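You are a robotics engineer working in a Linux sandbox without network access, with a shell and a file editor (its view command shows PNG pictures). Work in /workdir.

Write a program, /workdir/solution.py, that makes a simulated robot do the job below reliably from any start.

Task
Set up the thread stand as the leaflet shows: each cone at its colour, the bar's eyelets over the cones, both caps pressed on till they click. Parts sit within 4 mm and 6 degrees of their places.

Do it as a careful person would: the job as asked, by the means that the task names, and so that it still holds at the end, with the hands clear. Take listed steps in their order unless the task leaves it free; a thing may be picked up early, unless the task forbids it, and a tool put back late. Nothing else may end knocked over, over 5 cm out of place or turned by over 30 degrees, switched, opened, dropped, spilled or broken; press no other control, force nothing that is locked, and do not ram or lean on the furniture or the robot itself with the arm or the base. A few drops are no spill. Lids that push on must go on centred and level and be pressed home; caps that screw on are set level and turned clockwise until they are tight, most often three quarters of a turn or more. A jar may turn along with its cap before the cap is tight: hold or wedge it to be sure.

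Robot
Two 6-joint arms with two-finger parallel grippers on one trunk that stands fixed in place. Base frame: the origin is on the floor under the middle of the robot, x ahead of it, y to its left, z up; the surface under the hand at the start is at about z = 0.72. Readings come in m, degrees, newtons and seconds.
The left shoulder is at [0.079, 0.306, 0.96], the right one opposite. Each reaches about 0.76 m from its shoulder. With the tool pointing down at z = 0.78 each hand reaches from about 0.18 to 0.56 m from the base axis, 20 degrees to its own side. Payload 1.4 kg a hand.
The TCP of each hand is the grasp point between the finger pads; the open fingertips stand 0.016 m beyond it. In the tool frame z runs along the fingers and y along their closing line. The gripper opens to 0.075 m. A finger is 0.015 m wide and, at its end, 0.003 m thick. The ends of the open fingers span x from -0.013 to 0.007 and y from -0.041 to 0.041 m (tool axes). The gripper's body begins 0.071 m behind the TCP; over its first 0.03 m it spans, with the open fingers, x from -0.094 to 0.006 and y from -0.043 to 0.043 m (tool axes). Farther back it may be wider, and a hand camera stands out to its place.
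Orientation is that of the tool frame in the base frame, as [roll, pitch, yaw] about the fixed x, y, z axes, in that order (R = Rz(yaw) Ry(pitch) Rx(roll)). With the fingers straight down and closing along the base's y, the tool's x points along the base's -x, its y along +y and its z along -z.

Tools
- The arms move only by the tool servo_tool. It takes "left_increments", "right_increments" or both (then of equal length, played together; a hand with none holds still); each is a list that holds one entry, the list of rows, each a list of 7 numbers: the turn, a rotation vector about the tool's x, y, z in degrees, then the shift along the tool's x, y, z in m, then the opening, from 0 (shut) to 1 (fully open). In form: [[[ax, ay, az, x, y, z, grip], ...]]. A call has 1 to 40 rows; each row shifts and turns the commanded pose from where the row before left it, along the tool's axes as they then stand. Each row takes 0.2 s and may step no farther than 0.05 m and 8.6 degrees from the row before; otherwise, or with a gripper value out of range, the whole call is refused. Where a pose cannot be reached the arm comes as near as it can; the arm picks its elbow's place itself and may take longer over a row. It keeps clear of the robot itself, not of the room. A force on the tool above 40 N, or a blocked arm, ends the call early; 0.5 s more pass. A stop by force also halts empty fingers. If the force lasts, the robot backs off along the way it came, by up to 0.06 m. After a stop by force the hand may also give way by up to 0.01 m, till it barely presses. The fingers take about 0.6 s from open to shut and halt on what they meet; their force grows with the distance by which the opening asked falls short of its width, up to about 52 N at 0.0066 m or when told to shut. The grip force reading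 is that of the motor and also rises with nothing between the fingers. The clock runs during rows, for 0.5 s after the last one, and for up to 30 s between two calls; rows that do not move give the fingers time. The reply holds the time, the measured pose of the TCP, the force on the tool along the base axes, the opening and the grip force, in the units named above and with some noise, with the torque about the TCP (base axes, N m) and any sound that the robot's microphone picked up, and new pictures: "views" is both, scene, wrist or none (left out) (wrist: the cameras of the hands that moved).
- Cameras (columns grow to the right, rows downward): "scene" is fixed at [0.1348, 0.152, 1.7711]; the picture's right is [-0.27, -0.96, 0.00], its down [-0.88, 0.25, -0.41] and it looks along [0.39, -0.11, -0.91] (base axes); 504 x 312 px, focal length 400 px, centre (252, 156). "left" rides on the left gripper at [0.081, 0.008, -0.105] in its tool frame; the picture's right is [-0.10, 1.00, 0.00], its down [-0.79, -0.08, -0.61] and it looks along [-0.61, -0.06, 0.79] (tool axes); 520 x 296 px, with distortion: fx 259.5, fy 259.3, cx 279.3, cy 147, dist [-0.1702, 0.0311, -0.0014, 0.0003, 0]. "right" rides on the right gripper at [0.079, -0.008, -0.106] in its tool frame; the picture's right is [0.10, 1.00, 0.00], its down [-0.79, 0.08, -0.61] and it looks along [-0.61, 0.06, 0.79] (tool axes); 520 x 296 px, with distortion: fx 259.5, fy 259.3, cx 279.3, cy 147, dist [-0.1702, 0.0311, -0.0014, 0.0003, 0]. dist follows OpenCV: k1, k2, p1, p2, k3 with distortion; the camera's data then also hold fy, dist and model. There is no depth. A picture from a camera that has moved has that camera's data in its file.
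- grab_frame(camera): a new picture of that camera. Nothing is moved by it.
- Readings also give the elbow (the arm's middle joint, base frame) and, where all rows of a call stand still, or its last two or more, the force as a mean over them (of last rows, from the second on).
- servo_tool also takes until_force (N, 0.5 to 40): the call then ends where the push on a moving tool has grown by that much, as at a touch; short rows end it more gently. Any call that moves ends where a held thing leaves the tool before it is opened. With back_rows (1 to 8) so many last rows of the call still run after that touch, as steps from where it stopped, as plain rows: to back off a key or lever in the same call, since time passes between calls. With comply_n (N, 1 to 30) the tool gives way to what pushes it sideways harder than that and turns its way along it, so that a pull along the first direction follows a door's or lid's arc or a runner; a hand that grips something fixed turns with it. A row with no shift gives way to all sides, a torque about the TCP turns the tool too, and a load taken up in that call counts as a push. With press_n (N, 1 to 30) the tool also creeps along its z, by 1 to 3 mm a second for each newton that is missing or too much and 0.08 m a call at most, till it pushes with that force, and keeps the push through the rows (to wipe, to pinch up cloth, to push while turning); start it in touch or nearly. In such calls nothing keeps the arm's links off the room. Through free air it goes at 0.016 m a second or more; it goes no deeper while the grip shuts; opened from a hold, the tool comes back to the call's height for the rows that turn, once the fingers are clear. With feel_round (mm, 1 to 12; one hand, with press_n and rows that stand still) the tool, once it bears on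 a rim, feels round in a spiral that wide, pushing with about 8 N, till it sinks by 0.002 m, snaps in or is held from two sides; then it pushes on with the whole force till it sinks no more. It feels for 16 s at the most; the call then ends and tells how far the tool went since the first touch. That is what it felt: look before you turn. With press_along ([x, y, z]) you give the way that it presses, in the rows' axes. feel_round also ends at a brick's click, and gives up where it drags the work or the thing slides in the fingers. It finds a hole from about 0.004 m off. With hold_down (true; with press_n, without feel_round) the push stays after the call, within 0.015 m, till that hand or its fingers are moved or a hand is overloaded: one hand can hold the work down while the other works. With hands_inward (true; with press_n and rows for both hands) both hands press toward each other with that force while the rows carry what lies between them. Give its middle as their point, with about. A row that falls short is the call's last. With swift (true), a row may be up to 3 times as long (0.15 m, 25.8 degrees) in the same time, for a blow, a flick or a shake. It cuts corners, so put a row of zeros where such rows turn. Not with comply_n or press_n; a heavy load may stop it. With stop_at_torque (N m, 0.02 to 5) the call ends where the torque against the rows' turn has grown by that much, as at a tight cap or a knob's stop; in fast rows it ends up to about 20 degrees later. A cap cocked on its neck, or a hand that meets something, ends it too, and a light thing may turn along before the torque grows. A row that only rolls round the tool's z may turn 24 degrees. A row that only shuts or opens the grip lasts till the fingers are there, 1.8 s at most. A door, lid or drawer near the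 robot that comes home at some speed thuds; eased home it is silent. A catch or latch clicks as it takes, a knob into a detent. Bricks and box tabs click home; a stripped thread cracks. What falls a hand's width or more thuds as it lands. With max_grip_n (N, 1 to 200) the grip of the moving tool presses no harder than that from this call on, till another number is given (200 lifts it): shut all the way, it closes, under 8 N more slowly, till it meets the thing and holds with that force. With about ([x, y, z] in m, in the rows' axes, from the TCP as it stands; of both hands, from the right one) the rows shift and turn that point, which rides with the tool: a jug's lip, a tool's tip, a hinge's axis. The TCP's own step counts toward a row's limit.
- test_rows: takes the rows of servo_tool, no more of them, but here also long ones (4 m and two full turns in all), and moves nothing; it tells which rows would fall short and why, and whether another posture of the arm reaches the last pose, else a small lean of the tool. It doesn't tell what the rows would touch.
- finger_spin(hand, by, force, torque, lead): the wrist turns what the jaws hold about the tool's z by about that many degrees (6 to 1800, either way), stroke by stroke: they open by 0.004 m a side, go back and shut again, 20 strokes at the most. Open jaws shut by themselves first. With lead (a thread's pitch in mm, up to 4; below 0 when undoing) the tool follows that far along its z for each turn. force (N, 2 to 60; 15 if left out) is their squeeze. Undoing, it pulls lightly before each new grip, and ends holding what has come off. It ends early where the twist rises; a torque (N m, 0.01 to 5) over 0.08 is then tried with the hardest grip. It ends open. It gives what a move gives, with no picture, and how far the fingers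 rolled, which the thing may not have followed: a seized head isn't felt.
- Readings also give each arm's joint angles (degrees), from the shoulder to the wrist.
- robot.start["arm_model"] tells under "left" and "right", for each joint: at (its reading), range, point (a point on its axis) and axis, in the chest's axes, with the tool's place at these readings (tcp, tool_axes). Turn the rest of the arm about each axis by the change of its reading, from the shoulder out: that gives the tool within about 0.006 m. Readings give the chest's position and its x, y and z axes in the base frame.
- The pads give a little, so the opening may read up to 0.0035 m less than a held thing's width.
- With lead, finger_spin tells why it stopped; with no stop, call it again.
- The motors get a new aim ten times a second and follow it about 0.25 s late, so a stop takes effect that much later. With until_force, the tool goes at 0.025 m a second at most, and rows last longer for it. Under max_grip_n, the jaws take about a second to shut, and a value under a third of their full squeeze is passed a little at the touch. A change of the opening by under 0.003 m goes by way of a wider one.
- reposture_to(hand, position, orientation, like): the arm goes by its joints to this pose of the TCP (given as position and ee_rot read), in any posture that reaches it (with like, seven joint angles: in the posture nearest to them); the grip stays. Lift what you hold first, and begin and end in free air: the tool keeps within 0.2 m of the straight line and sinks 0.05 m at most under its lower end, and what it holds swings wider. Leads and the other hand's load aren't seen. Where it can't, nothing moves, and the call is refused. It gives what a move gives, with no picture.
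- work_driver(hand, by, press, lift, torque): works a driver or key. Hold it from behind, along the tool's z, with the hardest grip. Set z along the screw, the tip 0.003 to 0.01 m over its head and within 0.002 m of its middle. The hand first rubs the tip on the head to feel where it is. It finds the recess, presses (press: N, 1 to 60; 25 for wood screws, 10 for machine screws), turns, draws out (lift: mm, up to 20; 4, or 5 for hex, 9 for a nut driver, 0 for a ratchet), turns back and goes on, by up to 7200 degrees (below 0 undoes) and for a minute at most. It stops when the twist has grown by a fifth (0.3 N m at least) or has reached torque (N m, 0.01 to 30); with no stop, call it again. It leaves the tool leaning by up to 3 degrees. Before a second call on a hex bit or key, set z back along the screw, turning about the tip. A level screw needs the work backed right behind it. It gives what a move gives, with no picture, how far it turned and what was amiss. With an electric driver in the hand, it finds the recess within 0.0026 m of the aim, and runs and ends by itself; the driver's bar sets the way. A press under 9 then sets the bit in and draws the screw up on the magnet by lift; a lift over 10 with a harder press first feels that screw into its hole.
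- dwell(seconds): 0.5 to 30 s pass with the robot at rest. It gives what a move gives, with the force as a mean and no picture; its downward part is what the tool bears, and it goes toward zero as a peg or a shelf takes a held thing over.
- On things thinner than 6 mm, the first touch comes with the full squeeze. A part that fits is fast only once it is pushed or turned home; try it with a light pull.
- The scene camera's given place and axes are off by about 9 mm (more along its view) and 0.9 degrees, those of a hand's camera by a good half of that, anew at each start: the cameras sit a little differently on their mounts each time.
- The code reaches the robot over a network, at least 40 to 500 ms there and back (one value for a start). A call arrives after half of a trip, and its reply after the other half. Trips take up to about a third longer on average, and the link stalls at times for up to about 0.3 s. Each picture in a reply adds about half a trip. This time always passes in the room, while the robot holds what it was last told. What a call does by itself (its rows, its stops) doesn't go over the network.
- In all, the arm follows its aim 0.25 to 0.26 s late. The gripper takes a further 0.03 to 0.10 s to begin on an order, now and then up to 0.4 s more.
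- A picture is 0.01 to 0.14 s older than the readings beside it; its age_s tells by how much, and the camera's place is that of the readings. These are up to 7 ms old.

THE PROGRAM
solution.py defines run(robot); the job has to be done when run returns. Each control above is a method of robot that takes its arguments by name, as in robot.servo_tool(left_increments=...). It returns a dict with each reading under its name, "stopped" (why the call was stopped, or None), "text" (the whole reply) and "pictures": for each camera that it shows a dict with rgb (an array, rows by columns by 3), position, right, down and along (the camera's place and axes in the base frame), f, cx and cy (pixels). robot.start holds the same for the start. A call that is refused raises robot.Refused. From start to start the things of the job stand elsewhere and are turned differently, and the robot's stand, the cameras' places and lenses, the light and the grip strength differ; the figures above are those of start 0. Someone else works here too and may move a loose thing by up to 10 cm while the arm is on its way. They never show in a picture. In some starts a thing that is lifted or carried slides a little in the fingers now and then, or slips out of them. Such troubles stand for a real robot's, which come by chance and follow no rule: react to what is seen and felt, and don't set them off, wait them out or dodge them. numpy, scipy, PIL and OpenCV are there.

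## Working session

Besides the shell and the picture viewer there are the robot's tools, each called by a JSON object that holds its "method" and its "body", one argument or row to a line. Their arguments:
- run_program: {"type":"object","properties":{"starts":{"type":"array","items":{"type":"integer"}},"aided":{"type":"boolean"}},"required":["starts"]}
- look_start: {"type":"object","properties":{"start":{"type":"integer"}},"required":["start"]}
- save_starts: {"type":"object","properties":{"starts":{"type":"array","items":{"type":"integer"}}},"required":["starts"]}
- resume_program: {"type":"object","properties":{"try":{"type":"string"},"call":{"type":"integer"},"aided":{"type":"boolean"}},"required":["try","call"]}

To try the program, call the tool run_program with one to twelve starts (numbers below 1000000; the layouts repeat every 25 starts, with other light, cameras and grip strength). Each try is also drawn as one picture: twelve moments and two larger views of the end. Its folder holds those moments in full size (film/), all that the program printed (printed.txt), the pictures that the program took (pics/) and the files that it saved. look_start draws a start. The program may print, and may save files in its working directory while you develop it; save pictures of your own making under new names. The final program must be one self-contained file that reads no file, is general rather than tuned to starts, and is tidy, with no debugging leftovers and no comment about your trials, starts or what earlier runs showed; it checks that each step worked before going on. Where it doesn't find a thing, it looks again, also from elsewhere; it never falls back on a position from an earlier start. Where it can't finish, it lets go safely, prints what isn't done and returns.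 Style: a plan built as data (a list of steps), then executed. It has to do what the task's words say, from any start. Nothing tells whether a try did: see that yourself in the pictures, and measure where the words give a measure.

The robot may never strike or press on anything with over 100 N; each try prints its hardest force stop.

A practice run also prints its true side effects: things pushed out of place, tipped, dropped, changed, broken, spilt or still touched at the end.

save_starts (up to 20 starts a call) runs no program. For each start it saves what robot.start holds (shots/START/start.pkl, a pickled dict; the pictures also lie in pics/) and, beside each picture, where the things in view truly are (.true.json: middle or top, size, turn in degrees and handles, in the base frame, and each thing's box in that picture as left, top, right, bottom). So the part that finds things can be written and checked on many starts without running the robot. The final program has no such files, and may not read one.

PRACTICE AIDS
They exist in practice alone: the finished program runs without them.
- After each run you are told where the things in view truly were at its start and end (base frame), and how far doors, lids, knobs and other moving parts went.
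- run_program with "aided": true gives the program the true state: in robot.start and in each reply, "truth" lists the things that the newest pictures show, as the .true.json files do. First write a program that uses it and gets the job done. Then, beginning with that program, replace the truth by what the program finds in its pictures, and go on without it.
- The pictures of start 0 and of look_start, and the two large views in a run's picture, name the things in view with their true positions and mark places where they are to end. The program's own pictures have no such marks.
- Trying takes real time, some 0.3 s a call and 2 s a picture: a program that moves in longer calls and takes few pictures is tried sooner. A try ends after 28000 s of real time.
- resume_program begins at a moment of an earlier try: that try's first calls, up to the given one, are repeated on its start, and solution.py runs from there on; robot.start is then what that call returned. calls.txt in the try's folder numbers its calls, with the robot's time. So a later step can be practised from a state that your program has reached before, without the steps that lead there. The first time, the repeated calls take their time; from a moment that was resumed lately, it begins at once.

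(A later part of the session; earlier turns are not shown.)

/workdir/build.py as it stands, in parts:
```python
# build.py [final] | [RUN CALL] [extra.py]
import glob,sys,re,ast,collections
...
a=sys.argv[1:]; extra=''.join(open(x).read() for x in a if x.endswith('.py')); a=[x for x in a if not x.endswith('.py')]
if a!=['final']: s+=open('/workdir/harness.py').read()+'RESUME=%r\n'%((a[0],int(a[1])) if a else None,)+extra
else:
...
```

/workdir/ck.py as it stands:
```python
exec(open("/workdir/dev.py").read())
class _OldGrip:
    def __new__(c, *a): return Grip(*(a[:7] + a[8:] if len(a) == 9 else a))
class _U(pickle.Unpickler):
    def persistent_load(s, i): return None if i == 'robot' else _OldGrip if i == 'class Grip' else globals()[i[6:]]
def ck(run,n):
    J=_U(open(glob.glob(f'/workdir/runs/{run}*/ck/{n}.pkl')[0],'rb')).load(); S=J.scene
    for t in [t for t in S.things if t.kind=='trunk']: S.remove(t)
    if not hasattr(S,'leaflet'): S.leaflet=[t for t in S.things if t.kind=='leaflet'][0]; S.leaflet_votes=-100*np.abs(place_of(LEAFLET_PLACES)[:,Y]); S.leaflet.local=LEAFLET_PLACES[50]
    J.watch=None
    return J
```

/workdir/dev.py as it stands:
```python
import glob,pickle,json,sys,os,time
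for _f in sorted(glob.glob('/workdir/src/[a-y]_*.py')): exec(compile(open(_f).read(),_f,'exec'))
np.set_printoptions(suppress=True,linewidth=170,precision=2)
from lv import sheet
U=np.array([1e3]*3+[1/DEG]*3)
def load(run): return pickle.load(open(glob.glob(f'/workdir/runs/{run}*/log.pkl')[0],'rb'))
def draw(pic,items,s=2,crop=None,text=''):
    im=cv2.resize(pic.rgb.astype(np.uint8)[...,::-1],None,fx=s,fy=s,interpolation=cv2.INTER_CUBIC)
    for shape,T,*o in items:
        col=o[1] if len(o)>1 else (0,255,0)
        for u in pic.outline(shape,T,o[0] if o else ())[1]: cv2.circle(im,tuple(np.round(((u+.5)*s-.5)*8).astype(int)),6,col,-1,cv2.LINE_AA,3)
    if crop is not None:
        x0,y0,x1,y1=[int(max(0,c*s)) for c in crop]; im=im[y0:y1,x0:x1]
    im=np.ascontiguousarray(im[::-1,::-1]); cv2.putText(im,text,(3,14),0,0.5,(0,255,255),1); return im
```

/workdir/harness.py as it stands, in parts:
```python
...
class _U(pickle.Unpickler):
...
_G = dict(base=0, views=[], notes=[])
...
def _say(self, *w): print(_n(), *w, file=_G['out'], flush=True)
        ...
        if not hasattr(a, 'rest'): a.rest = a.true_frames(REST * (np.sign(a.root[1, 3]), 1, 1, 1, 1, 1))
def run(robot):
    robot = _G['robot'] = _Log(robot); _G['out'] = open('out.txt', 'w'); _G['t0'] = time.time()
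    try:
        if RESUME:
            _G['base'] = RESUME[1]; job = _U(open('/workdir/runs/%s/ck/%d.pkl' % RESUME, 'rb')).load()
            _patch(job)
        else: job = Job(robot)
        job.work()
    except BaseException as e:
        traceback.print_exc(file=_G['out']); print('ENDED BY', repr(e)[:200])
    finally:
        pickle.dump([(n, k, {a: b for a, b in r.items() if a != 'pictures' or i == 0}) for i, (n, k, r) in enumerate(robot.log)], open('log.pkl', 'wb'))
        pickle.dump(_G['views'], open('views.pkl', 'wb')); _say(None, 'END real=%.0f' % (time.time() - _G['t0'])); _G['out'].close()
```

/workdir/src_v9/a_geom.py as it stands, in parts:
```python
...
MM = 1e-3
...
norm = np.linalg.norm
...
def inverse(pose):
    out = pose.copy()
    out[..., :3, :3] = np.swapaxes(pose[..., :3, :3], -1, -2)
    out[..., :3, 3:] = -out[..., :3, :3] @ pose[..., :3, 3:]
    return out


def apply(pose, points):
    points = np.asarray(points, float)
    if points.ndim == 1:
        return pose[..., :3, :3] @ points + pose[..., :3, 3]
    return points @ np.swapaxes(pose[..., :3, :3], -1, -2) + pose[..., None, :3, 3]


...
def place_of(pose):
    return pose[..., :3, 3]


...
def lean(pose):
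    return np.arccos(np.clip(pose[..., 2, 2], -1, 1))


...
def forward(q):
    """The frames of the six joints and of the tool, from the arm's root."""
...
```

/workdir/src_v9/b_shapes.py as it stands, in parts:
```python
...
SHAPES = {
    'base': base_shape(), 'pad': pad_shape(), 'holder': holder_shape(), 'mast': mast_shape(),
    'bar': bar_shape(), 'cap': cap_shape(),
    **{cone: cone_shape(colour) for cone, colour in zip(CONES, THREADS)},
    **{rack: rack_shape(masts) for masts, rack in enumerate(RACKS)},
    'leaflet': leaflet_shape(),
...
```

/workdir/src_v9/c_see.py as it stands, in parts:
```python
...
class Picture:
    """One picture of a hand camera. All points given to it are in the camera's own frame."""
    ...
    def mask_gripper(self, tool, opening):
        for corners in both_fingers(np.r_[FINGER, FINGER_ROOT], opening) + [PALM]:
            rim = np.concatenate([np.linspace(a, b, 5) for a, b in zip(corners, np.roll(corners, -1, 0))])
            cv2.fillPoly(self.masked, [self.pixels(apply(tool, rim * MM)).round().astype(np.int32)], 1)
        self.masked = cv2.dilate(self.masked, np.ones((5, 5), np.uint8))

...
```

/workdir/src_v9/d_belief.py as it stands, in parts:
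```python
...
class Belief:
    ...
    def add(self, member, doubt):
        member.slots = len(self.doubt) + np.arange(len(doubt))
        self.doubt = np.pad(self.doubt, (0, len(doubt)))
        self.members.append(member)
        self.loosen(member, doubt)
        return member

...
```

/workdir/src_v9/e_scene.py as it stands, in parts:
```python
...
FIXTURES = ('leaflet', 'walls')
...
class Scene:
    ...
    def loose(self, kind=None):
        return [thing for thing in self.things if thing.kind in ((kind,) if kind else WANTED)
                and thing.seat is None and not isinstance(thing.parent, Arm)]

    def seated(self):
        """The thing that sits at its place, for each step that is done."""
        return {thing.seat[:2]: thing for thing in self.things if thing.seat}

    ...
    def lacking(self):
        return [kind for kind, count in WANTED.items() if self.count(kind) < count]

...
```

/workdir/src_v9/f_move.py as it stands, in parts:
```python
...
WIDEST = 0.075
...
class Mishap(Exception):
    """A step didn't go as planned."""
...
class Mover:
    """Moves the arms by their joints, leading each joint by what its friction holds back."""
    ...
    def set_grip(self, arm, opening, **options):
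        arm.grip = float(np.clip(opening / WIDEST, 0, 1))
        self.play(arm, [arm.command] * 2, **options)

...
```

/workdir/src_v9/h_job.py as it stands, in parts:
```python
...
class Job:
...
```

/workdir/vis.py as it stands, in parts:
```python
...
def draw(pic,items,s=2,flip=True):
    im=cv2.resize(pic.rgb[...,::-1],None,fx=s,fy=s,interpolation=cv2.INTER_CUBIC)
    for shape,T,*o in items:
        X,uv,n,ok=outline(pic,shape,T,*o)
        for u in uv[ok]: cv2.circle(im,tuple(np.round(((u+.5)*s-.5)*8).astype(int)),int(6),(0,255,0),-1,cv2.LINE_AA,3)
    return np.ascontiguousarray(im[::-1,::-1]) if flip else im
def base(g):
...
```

```bash
cd /workdir && python - <<'E'
s=open('harness.py').read()
s=s.replace("""        if RESUME:
            _G['base']""","""        if RESUME == 'auto': RESUME = _which(robot.start)
        if RESUME:
            _G['base']""").replace("def run(robot):\n","""def _which(start):
    number = os.getcwd().split('start')[-1].split('_')[0]
    for f in sorted(glob.glob('/workdir/runs/*_start%s/out.txt' % number))[::-1]:
        run = f.split('/')[-2]
        if run < '031': continue
        for l in open(f):
            w = l.split()
            if len(w) > 2 and w[1] == 'CHECKPOINT' and abs(float(w[2][2:]) - start['time']) < 3:
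                r = _U(open('/workdir/runs/%s/ck/%s.pkl' % (run, w[0]), 'rb')).load().mover.reply
                if all(np.abs(np.subtract(r[k], start[k])).max() < 0.3 for k in ('left_joint angles', 'right_joint angles')):
                    print('resumed', run, w[0], r['time'], start['time']); return run, int(w[0])
    assert start['time'] < 1, 'no checkpoint'
def run(robot):
    global RESUME
""")
open('harness.py','w').write(s)
s=open('build.py').read()
s=s.replace("((a[0],int(a[1])) if a else None,)","('auto' if a==['auto'] else (a[0],int(a[1])) if a else None,)")
open('build.py','w').write(s)
E
cat > x7.py <<'E'

# forced drop of the first carried part after a resume from run 031; ends when that part is seated (experiment)
_r=np.random.default_rng([int(c) for c in os.path.basename(os.getcwd()) if c.isdigit()])
_travel=Mover.travel; _trace=Mover.trace; _thread=Job.thread_on
def _thread2(self,arm,step):
    if RESUME[0]<'032' and not _G.get('dropped'): _G['drop']=_r.uniform(0.2,1); _G['dropped']=True; _G['armed']=False
    _thread(self,arm,step)
def _travel2(self,arm,*a,**k):
    _G['armed']=arm.held is not None; _travel(self,arm,*a,**k)
def _trace2(self,arm,path,free,snap):
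    share=_G.pop('drop',None) if _G.pop('armed',None) else None
    if not share: return _trace(self,arm,path,free,snap)
    P=place_of(forward(np.array(path))[:,6]); d=np.r_[0,np.cumsum(norm(np.diff(P,axis=0),axis=1))]; k=min(len(path)-1,max(2,int(np.searchsorted(d,share*d[-1]))))
    _trace(self,arm,path[:k],False,False); arm.grip=min(1,(arm.opening+0.014)/WIDEST); _trace(self,arm,path[k:k+1],False,False); self.set_grip(arm,0)
    _say(None,'FORCED DROP',arm.held.kind,'%.2f'%share,apply(inverse(self.scene.base.pose),place_of(arm.held.pose))/MM); arm.adrift=True
    print('DROP',arm.held.kind,'%.2f'%share,apply(inverse(self.scene.base.pose),place_of(arm.held.pose))/MM)
    raise Mishap('the held thing left the tool')
Mover.travel=_travel2; Mover.trace=_trace2; Job.thread_on=_thread2
_open=Job.open_steps
def _open2(self):
    steps=_open(self); _G.setdefault('seated',len(self.scene.seated()))
    if len(self.scene.seated())>_G['seated'] and not self.scene.lacking() and not any(t.kind in self.scene.astray for t in self.scene.loose() if lean(t.pose)>0.2): print('RECOVERED'); return []
    return steps
Job.open_steps=_open2
E
python build.py auto x7.py; for s in 134 113 124 132 116 119; do echo == $s $(grep -E "== \('cone'" runs/031_start$s/out.txt | cut -d' ' -f1 | tr '\n' ' '); done
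```

```text
== 134 134 147 157 167
== 113 124 135 147 158
== 124 108 119 129 140
== 132 114 129 139 149
== 116 106 117 127 137
== 119 110 121 131 142
```

{"method": "resume_program", "body": {
  "try": "031_start116",
  "call": 147,
  "aided": true
}}

```text
start 116: the program ran to its end; ended at 1005 s after 58 calls; force stops 0; side effects: none; picture: runs/033_start116/film.png
truly, at the start (base frame, m): cone pad middle [0.456, -0.275, 0.724], turned -51.0 degrees; cone holder middle [0.554, -0.187, 0.735], turned -115.0 degrees; thread cone middle [0.5, 0.228, 0.767], turned 176.0 degrees; cone pad middle [0.621, -0.281, 0.724], turned -41.0 degrees; cone holder middle [0.703, -0.352, 0.735], turned -171.0 degrees; thread cone middle [0.394, 0.361, 0.767], turned -51.0 degrees; cone pad middle [0.374, -0.245, 0.724], turned 75.0 degrees; cone holder middle [0.599, -0.42, 0.735], turned -130.0 degrees; thread cone middle [0.421, 0.27, 0.767], turned 48.0 degrees; cone pad middle [0.372, -0.379, 0.724], turned 5.0 degrees; cone holder middle [0.676, -0.21, 0.735], turned 123.0 degrees; thread cone middle [0.505, 0.354, 0.767], turned -23.0 degrees; mast middle [0.662, 0.372, 0.817], turned -9.0 degrees; mast middle [0.652, 0.301, 0.817], turned -9.0 degrees; guide bar middle [0.379, 0.036, 0.726], turned 96.0 degrees; mast cap middle [0.371, -0.437, 0.728], turned 64.0 degrees
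truly, at the end (base frame, m): cone pad middle [0.507, 0.133, 0.738], turned -4.0 degrees; thread cone middle [0.506, 0.132, 0.789], turned 164.0 degrees; cone pad middle [0.501, -0.092, 0.738], turned -18.0 degrees; thread cone middle [0.505, 0.056, 0.789], turned -91.0 degrees; cone pad middle [0.503, -0.017, 0.738], turned 98.0 degrees; thread cone middle [0.502, -0.018, 0.789], turned 16.0 degrees; cone pad middle [0.504, 0.058, 0.738], turned 58.0 degrees; thread cone middle [0.501, -0.093, 0.789], turned -86.0 degrees; mast middle [0.562, 0.094, 0.827], turned -39.0 degrees; mast middle [0.632, 0.225, 0.803], turned -37.0 degrees; guide bar middle [0.379, 0.036, 0.726], turned 96.0 degrees; mast cap middle [0.371, -0.437, 0.728], turned 64.0 degrees; mast cap middle [0.518, -0.236, 0.728], turned 176.0 degrees; iron heat dial middle [0.489, 0.57, 0.94], turned to 0.0 degrees (shut 0.0, open 270.0); iron middle [0.474, 0.569, 0.936], turned 0.0 degrees; mast block middle [0.656, 0.337, 0.738], turned -99.0 degrees
truly, parts that move: iron heat dial turns from 0 (shut) to 270 (open) degrees: 0 at the start, 0 to 0 on the way, 0 at the end
resumed 031_start116 147 580.9 580.9
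DROP mast 0.56 [ 90.61 180.45  85.53]
Trying again (mast): the held thing left the tool.
Trying again (mast): the way to the mast is not free.
Trying again (mast): the mast is not where it was.
Trying again (mast): the way to the mast is not free.
Stopped, as no mast is in sight and in reach. Not done: mast 2, bar 1, cap 1, cap 2.
```

{"method": "resume_program", "body": {
  "try": "031_start124",
  "call": 167,
  "aided": true
}}

```text
start 124: the program ran to its end; ended at 937 s after 36 calls; force stops 0; side effects: none; picture: runs/034_start124/film.png
truly, at the start (base frame, m): cone pad middle [0.376, -0.311, 0.724], turned 141.0 degrees; cone holder middle [0.452, -0.309, 0.735], turned -81.0 degrees; thread cone middle [0.507, 0.209, 0.767], turned 72.0 degrees; cone pad middle [0.603, -0.313, 0.724], turned 46.0 degrees; cone holder middle [0.387, -0.444, 0.735], turned -138.0 degrees; thread cone middle [0.388, 0.282, 0.767], turned 69.0 degrees; cone pad middle [0.419, -0.222, 0.724], turned -7.0 degrees; cone holder middle [0.524, -0.481, 0.735], turned 110.0 degrees; thread cone middle [0.426, 0.198, 0.767], turned 35.0 degrees; cone pad middle [0.708, -0.465, 0.724], turned -8.0 degrees; cone holder middle [0.697, -0.302, 0.735], turned 5.0 degrees; thread cone middle [0.501, 0.324, 0.767], turned 11.0 degrees; mast middle [0.601, 0.313, 0.817], turned 16.0 degrees; mast middle [0.621, 0.243, 0.817], turned 16.0 degrees; guide bar middle [0.396, -0.039, 0.726], turned 95.0 degrees; mast cap middle [0.468, -0.362, 0.728], turned 148.0 degrees
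truly, at the end (base frame, m): cone pad middle [0.507, 0.008, 0.738], turned 178.0 degrees; thread cone middle [0.506, 0.083, 0.789], turned 57.0 degrees; cone pad middle [0.507, -0.068, 0.738], turned 75.0 degrees; thread cone middle [0.507, 0.008, 0.789], turned 38.0 degrees; cone pad middle [0.507, 0.082, 0.738], turned 21.0 degrees; thread cone middle [0.507, -0.069, 0.789], turned 11.0 degrees; cone pad middle [0.507, -0.142, 0.738], turned 24.0 degrees; thread cone middle [0.506, -0.143, 0.789], turned -38.0 degrees; mast middle [0.636, 0.043, 0.803], turned -12.0 degrees; mast middle [0.563, 0.045, 0.827], turned -4.0 degrees; guide bar middle [0.396, -0.039, 0.726], turned 95.0 degrees; mast cap middle [0.468, -0.362, 0.728], turned 148.0 degrees; mast cap middle [0.516, -0.305, 0.728], turned -114.0 degrees; iron heat dial middle [0.489, 0.52, 0.94], turned to 0.0 degrees (shut 0.0, open 270.0); iron middle [0.474, 0.519, 0.936], turned 0.0 degrees; mast block middle [0.609, 0.277, 0.738], turned -75.0 degrees
truly, parts that move: iron heat dial turns from 0 (shut) to 270 (open) degrees: 0 at the start, 0 to 0 on the way, 0 at the end
resumed 031_start124 167 635.2 635.2
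DROP mast 0.66 [101.92  40.53  92.96]
Trying again (mast): the held thing left the tool.
Trying again (mast): the mast is not where it was.
Trying again (mast): the way to the mast is not free.
Stopped, as no mast is in sight and in reach. Not done: mast 2, bar 1, cap 1, cap 2.
```

```bash
cd /workdir; cut -c1-220 runs/033_start116/out.txt | head -90; python - <<'E'
import pickle
for r in ('033_start116','034_start124'):
    L=pickle.load(open(f'runs/{r}/log.pkl','rb'))
    seen=set()
    for n,k,rep in L[::-1]:
        for t in rep.get('truth',[]) or []:
            s=str(t)
            if 'mast' in s and 'cap' not in s and len(seen)<3 and s[:60] not in seen: seen.add(s[:60]); print(r,s)
E
```

```text
147 CHECKPOINT t=581 real=0
147 == ('mast', 0) direct left (0, 0, 148) cost 0.04 tilt 50 [0.64 0.3  0.72] lean 0
149 grasp off [-1.03  1.18 -2.77] strain 0.0
150 opening 12.9
154 FORCED DROP mast 0.56 [ 90.61 180.45  85.53]
154 mishap in fit: the held thing left the tool
154 MISHAP the held thing left the tool
156 CHECKPOINT t=606 real=31
156 seek mast [0.59 0.2  0.9 ]
159 look at [0.59 0.2  0.74] left 0 [0.44 0.23 0.96]
160 look at [0.57 0.01 0.74] left -30 [0.45 0.16 0.93]
161 look at [0.57 0.01 0.74] left 40 [0.45 0.15 0.93]
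161 found True [(array([0.66, 0.37, 0.82]), np.float64(0.2375256993673545), np.int64(28)), (array([ 0.59, -0.05,  0.74]), np.float64(90.04128586627382), np.int64(3))]
161 CHECKPOINT t=625 real=54
161 == ('mast', 0) ('relay', array([0.35, 0.22, 0.73]), np.float64(90.0)) left (0, 0, 110) cost 5.65 tilt 65 [ 0.59 -0.14  0.74] lean 90
163 MISHAP the way to the mast is not free
163 CHECKPOINT t=664 real=121
163 == ('mast', 1) ('relay', array([ 0.37, -0.15,  0.73]), np.float64(90.0)) right (0, 0, 50) cost 5.77 tilt 120 [ 0.58 -0.13  0.74] lean 90
166    misses [('mast', 0.58, 78, 8.7, -1), ('mast', 0.6, 78, 26.1, -1), ('mast', 0.42, 83, 0.6, 0.6)]
167 MISHAP the mast is not where it was
167 CHECKPOINT t=714 real=194
167 seek mast [ 0.58 -0.04  0.74]
169 look at [ 0.58 -0.04  0.74] right 0 [ 0.51 -0.21  0.93]
171 look at [0.36 0.07 0.73] left -30 [0.3  0.17 0.91]
171    misses [('bar', 0.8, 178, 0.4, 0.72)]
172 look at [0.36 0.07 0.73] left 40 [0.24 0.08 0.91]
172    misses [('cap', 0.78, 55, 0.3, 1.0), ('bar', 0.81, 236, 0.3, 0.97)]
172 found True [(array([0.65, 0.37, 0.82]), np.float64(0.23902344026442535), np.int64(30)), (array([0.58, 0.11, 0.74]), np.float64(89.97610136924834), np.int64(2))]
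172 CHECKPOINT t=747 real=232
172 == ('mast', 0) direct left (0, 0, 145) cost 3.00 tilt 60 [0.58 0.01 0.74] lean 90
174 MISHAP the way to the mast is not free
174 CHECKPOINT t=778 real=276
174 == ('mast', 0) direct left (0, 0, 148) cost 0.05 tilt 50 [0.66 0.37 0.72] lean 0
176 grasp off [ 0.18 -0.35  0.07] strain 0.0
177 opening 13.2
179 held True [-0.81  0.68 -0.08  0.26  0.23 -0.03]
180 watch [ 0.51 -0.08  0.88] 0.32681950760409767 [-0.2   4.91 37.7 ]
180 watched True [ 1.04 -0.08  0.05 -0.02 -0.08  0.  ]
182 watched True [-0.11  0.01  0.03  0.    0.13  0.  ]
182 aim [-3.77 -0.66 -3.16] 0.6 deg
184 watched True [ 0.01  0.    0.01  0.    0.01 -0.  ]
184 aim [ 0.65 -0.29  1.95] 0.1 deg
185 held True [-0.28 -0.24 -0.02 -0.09  0.02  0.  ]
186 watched True [-0.48  0.02 -0.02  0.    0.13 -0.  ]
186 engage [  0.65   0.47 -10.78]
187 lower [ 0.18 -0.    0.97]
190 inspect [True, True]
190 seated True [ 0.5   0.4   0.76  0.07 -0.05  0.  ]
190 CHECKPOINT t=843 real=386
190 seek mast [0.6  0.12 0.74]
192 look at [0.6  0.12 0.74] left 0 [0.43 0.21 1.01]
193 look at [0.63 0.22 0.82] left -30 [0.49 0.27 0.98]
194 look at [0.63 0.22 0.82] left 40 [0.44 0.18 1.01]
195 look at [0.6  0.12 0.74] left 60 [0.43 0.03 0.93]
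197 look at [ 0.59 -0.    0.74] right -30 [ 0.47 -0.1   0.89]
198 look at [ 0.59 -0.    0.74] right 40 [ 0.58 -0.25  0.84]
198    misses [('mast', 0.59, 93, 2.7, 0.85)]
200 look at [0.6  0.12 0.74] left -60 [0.5  0.29 0.93]
201 look at [0.47 0.02 0.74] left -30 [0.38 0.14 0.96]
201    misses [('cap', 0.73, 55, 0.2, 1.0)]
202 look at [0.47 0.02 0.74] left 40 [0.34 0.03 0.93]
203 look at [0.63 0.21 0.82] left -30 [0.48 0.26 0.98]
204 look at [0.63 0.21 0.82] left 40 [0.44 0.18 1.01]
204    misses [('mast', 0.51, 110, 1.5, 0.82)]
204 found True [(array([0.78, 0.33, 0.73]), np.float64(93.17780704212336), np.int64(2))]
204 CHECKPOINT t=984 real=568
205 END real=599
033_start116 {'name': 'mast', 'centre': [0.562, 0.094, 0.827], 'size': [0.014, 0.014, 0.186], 'yaw': -39.0, 'tilt': 0, 'foot_top_z': [0.734, 0.92]}
033_start116 {'name': 'mast', 'centre': [0.632, 0.225, 0.803], 'size': [0.014, 0.014, 0.186], 'yaw': -37.0, 'tilt': 30, 'foot_top_z': [0.718, 0.888]}
033_start116 {'name': 'mast block', 'centre': [0.656, 0.337, 0.738], 'size': [0.13, 0.06, 0.036], 'yaw': -99.0, 'tilt': 0, 'foot_top_z': [0.72, 0.756]}
034_start124 {'name': 'mast', 'centre': [0.636, 0.043, 0.803], 'size': [0.014, 0.014, 0.186], 'yaw': -12.0, 'tilt': 30, 'foot_top_z': [0.719, 0.887]}
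034_start124 {'name': 'mast', 'centre': [0.563, 0.045, 0.827], 'size': [0.014, 0.014, 0.186], 'yaw': -4.0, 'tilt': 0, 'foot_top_z': [0.734, 0.92]}
034_start124 {'name': 'mast', 'centre': [0.607, 0.046, 0.899], 'size': [0.014, 0.014, 0.186], 'yaw': -10.0, 'tilt': 0, 'foot_top_z': [0.806, 0.992]}
```

```bash
cd /workdir && cat > vs.py <<'E'
# vs.py RUN scale cols [a b] : the program's views with its beliefs drawn in
exec(open('ck.py').read())
def views(run): return pickle.load(open(glob.glob(f'/workdir/runs/{run}*/views.pkl')[0],'rb'))
def grid(ims,cols):
    ims=ims+[ims[0]*0]*(-len(ims)%cols); cv2.imwrite('v/a.png',np.vstack([np.hstack(ims[i:i+cols]) for i in range(0,len(ims),cols)]))
if __name__=='__main__':
    run,s,cols=sys.argv[1],float(sys.argv[2]),int(sys.argv[3]); a,b=(map(int,sys.argv[4:6]) if len(sys.argv)>4 else (0,999)); ims=[]
    for v in views(run):
        if a<=v['n']<=b:
            pic=Picture(v['data']); pic.mask_gripper(inverse(v['mount']),v['opening'])
            ims.append(draw(pic,[(SHAPES[k],inverse(v['camera'])@P,(),(0,255,0) if ok else (0,0,255) if ok is False else (0,255,255)) for k,P,ok,held,seated in v['things'] if not seated and k not in FIXTURES+('base',)],s=s,text='%d %s'%(v['n'],v['side'])))
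    grid(ims,cols)
E
python vs.py 033 0.75 4
```

```text
(no output)
```

View /workdir/v/a.png

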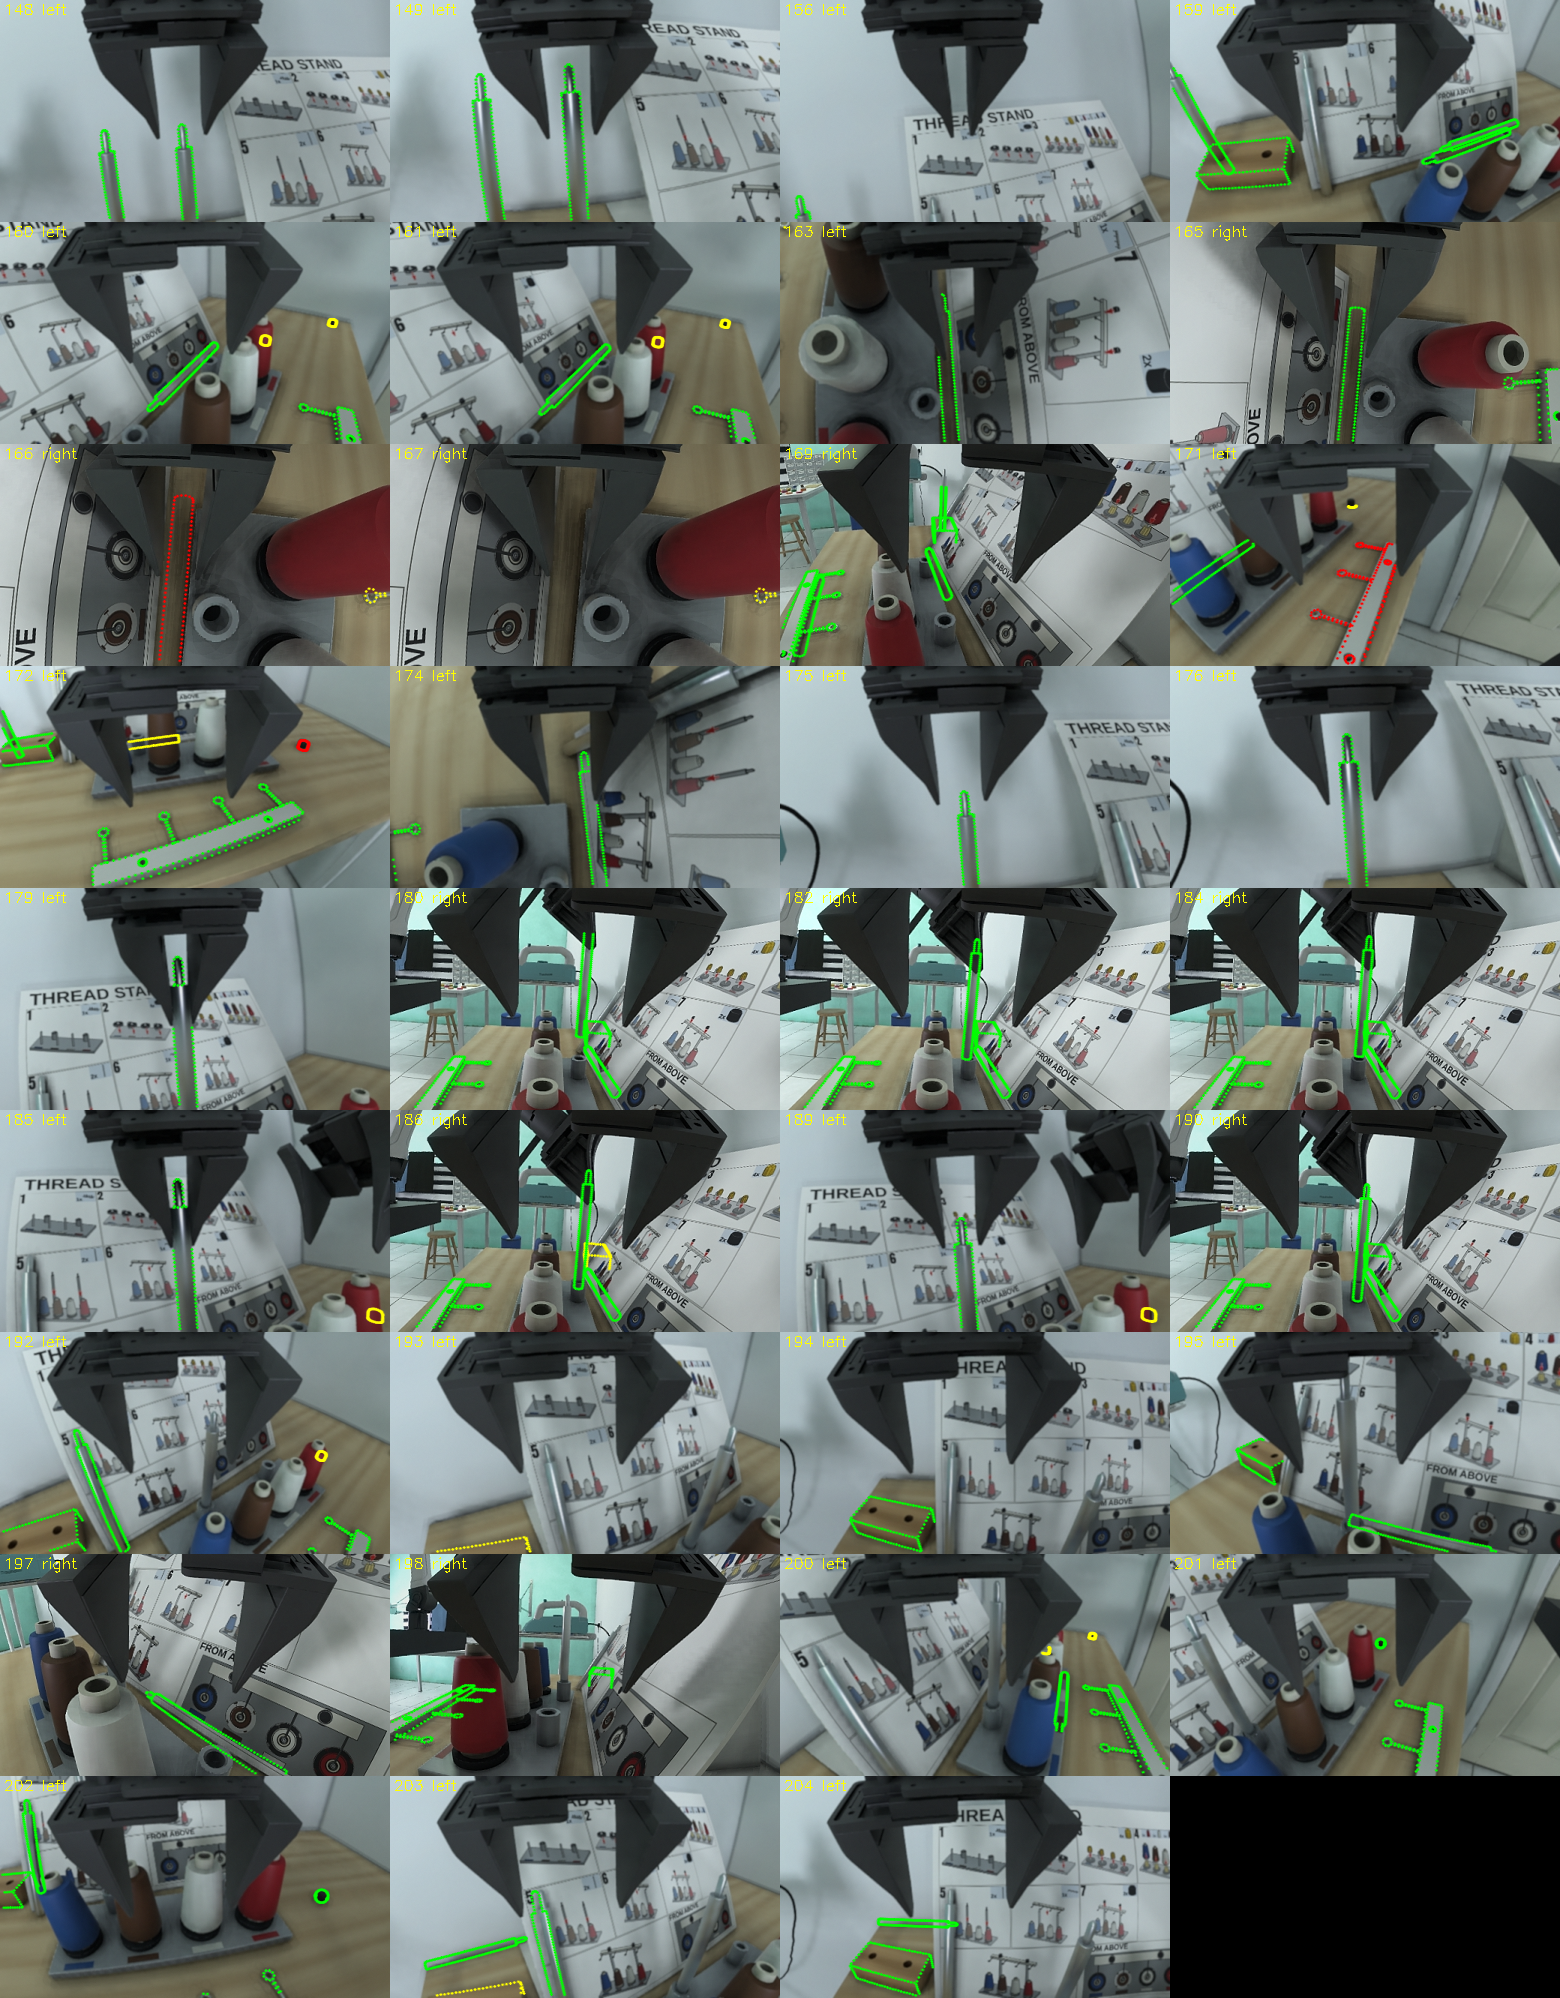

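```bash
cd /workdir; grep -H "FORCED" runs/025*/out.txt runs/018*/out.txt | cut -c6-120; python - <<'E'
import pickle,glob
for f in sorted(glob.glob('/workdir/runs/025*/views.pkl')): 
    V=pickle.load(open(f,'rb')); print(f[14:26],len(V),V[-1]['n'],end='; ')
print(V[-1].keys())
E
```

```text
025_start100/out.txt:73 FORCED DROP holder 0.19 [-74.76 -65.5   45.84]
025_start100/out.txt:174 FORCED DROP mast 0.82 [69.63 91.25 72.54]
025_start101/out.txt:69 FORCED DROP holder 0.65 [ 68.6  -22.65  78.64]
025_start101/out.txt:167 FORCED DROP blue cone 0.93 [  3.22 120.25  99.63]
025_start101/out.txt:220 FORCED DROP bar 0.98 [ 53.07   4.78 219.65]
025_start102/out.txt:44 FORCED DROP pad 0.85 [-38.05 -63.17 102.53]
025_start102/out.txt:109 FORCED DROP holder 0.73 [ 31.56 -91.02  91.72]
025_start102/out.txt:156 FORCED DROP white cone 0.63 [-45.78  32.64  87.84]
025_start103/out.txt:23 FORCED DROP pad 0.30 [  62.65 -246.56   64.58]
025_start103/out.txt:170 FORCED DROP mast 0.40 [100.04 211.85  77.83]
025_start104/out.txt:111 FORCED DROP red cone 0.47 [ 47.64 108.11 103.97]
025_start104/out.txt:219 FORCED DROP cap 0.70 [ 49.2  -51.59 220.24]
025_start105/out.txt:128 FORCED DROP brown cone 0.49 [-28.79 154.77  96.47]
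025_start105/out.txt:172 FORCED DROP mast 0.90 [ 72.14 -44.66  72.35]
025_start106/out.txt:63 FORCED DROP holder 0.54 [  56.26 -124.61   73.72]
025_start106/out.txt:172 FORCED DROP mast 0.43 [120.39 201.65  99.71]
025_start107/out.txt:98 FORCED DROP holder 0.77 [  29.73 -174.92   77.46]
025_start107/out.txt:145 FORCED DROP brown cone 0.22 [-103.74  271.55   55.97]
025_start107/out.txt:182 FORCED DROP mast 0.29 [ 90.48 222.16  74.48]
025_start108/out.txt:109 FORCED DROP red cone 0.35 [ 11.04 212.67 123.79]
025_start108/out.txt:167 FORCED DROP mast 0.56 [ 97.19 170.53  76.03]
025_start109/out.txt:36 FORCED DROP pad 0.79 [-53.71  -6.97 102.53]
025_start109/out.txt:186 FORCED DROP mast 1.00 [60.56 77.87 65.74]
025_start109/out.txt:245 FORCED DROP cap 0.33 [ -85.39 -177.86  164.42]
025_start110/out.txt:68 FORCED DROP holder 0.58 [51.12 -5.23 89.71]
025_start110/out.txt:165 FORCED DROP brown cone 0.89 [-32.42  61.13 107.6 ]
025_start111/out.txt:49 FORCED DROP pad 0.58 [ -61.76 -120.39   86.1 ]
025_start111/out.txt:168 FORCED DROP mast 0.83 [ 74.44 119.27  69.54]
018_start1/out.txt:29 FORCED DROP pad [0.47 0.05 0.82]
018_start1/out.txt:160 FORCED DROP holder [ 0.53 -0.09  0.79]
018_start4/out.txt:25 FORCED DROP pad [ 0.56 -0.1   0.81]
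018_start4/out.txt:91 FORCED DROP holder [0.51 0.12 0.82]
025_start100 109 218; 025_start101 143 268; 025_start102 86 174; 025_start103 118 224; 025_start104 132 261; 025_start105 103 206; 025_start106 173 291; 025_start107 136 252; 025_start108 116 216; 025_start109 132 286; 025_start111 93 195; dict_keys(['n', 'side', 'data', 'camera', 'mount', 'opening', 'notes', 'things'])
```

```bash
cd /workdir && cat > t70.py <<'E'
exec(open('vs.py').read().split("if __name__")[0])
DR={'025_start100':174,'025_start103':170,'025_start105':172,'025_start106':172,'025_start107':182,'025_start108':167,'025_start109':186,'025_start111':168,'033_start116':154,'034_start124':174}
if __name__=='__main__':
    ims=[]
    for run,n in DR.items():
        V=[v for v in views(run) if v['n']>n+2][:4]
        for v in V: ims.append(draw(Picture(v['data']),[],s=0.75,text='%s %d %s'%(run[-3:],v['n'],v['side'])))
    grid(ims,4)
E
python t70.py
```

```text
(no output)
```

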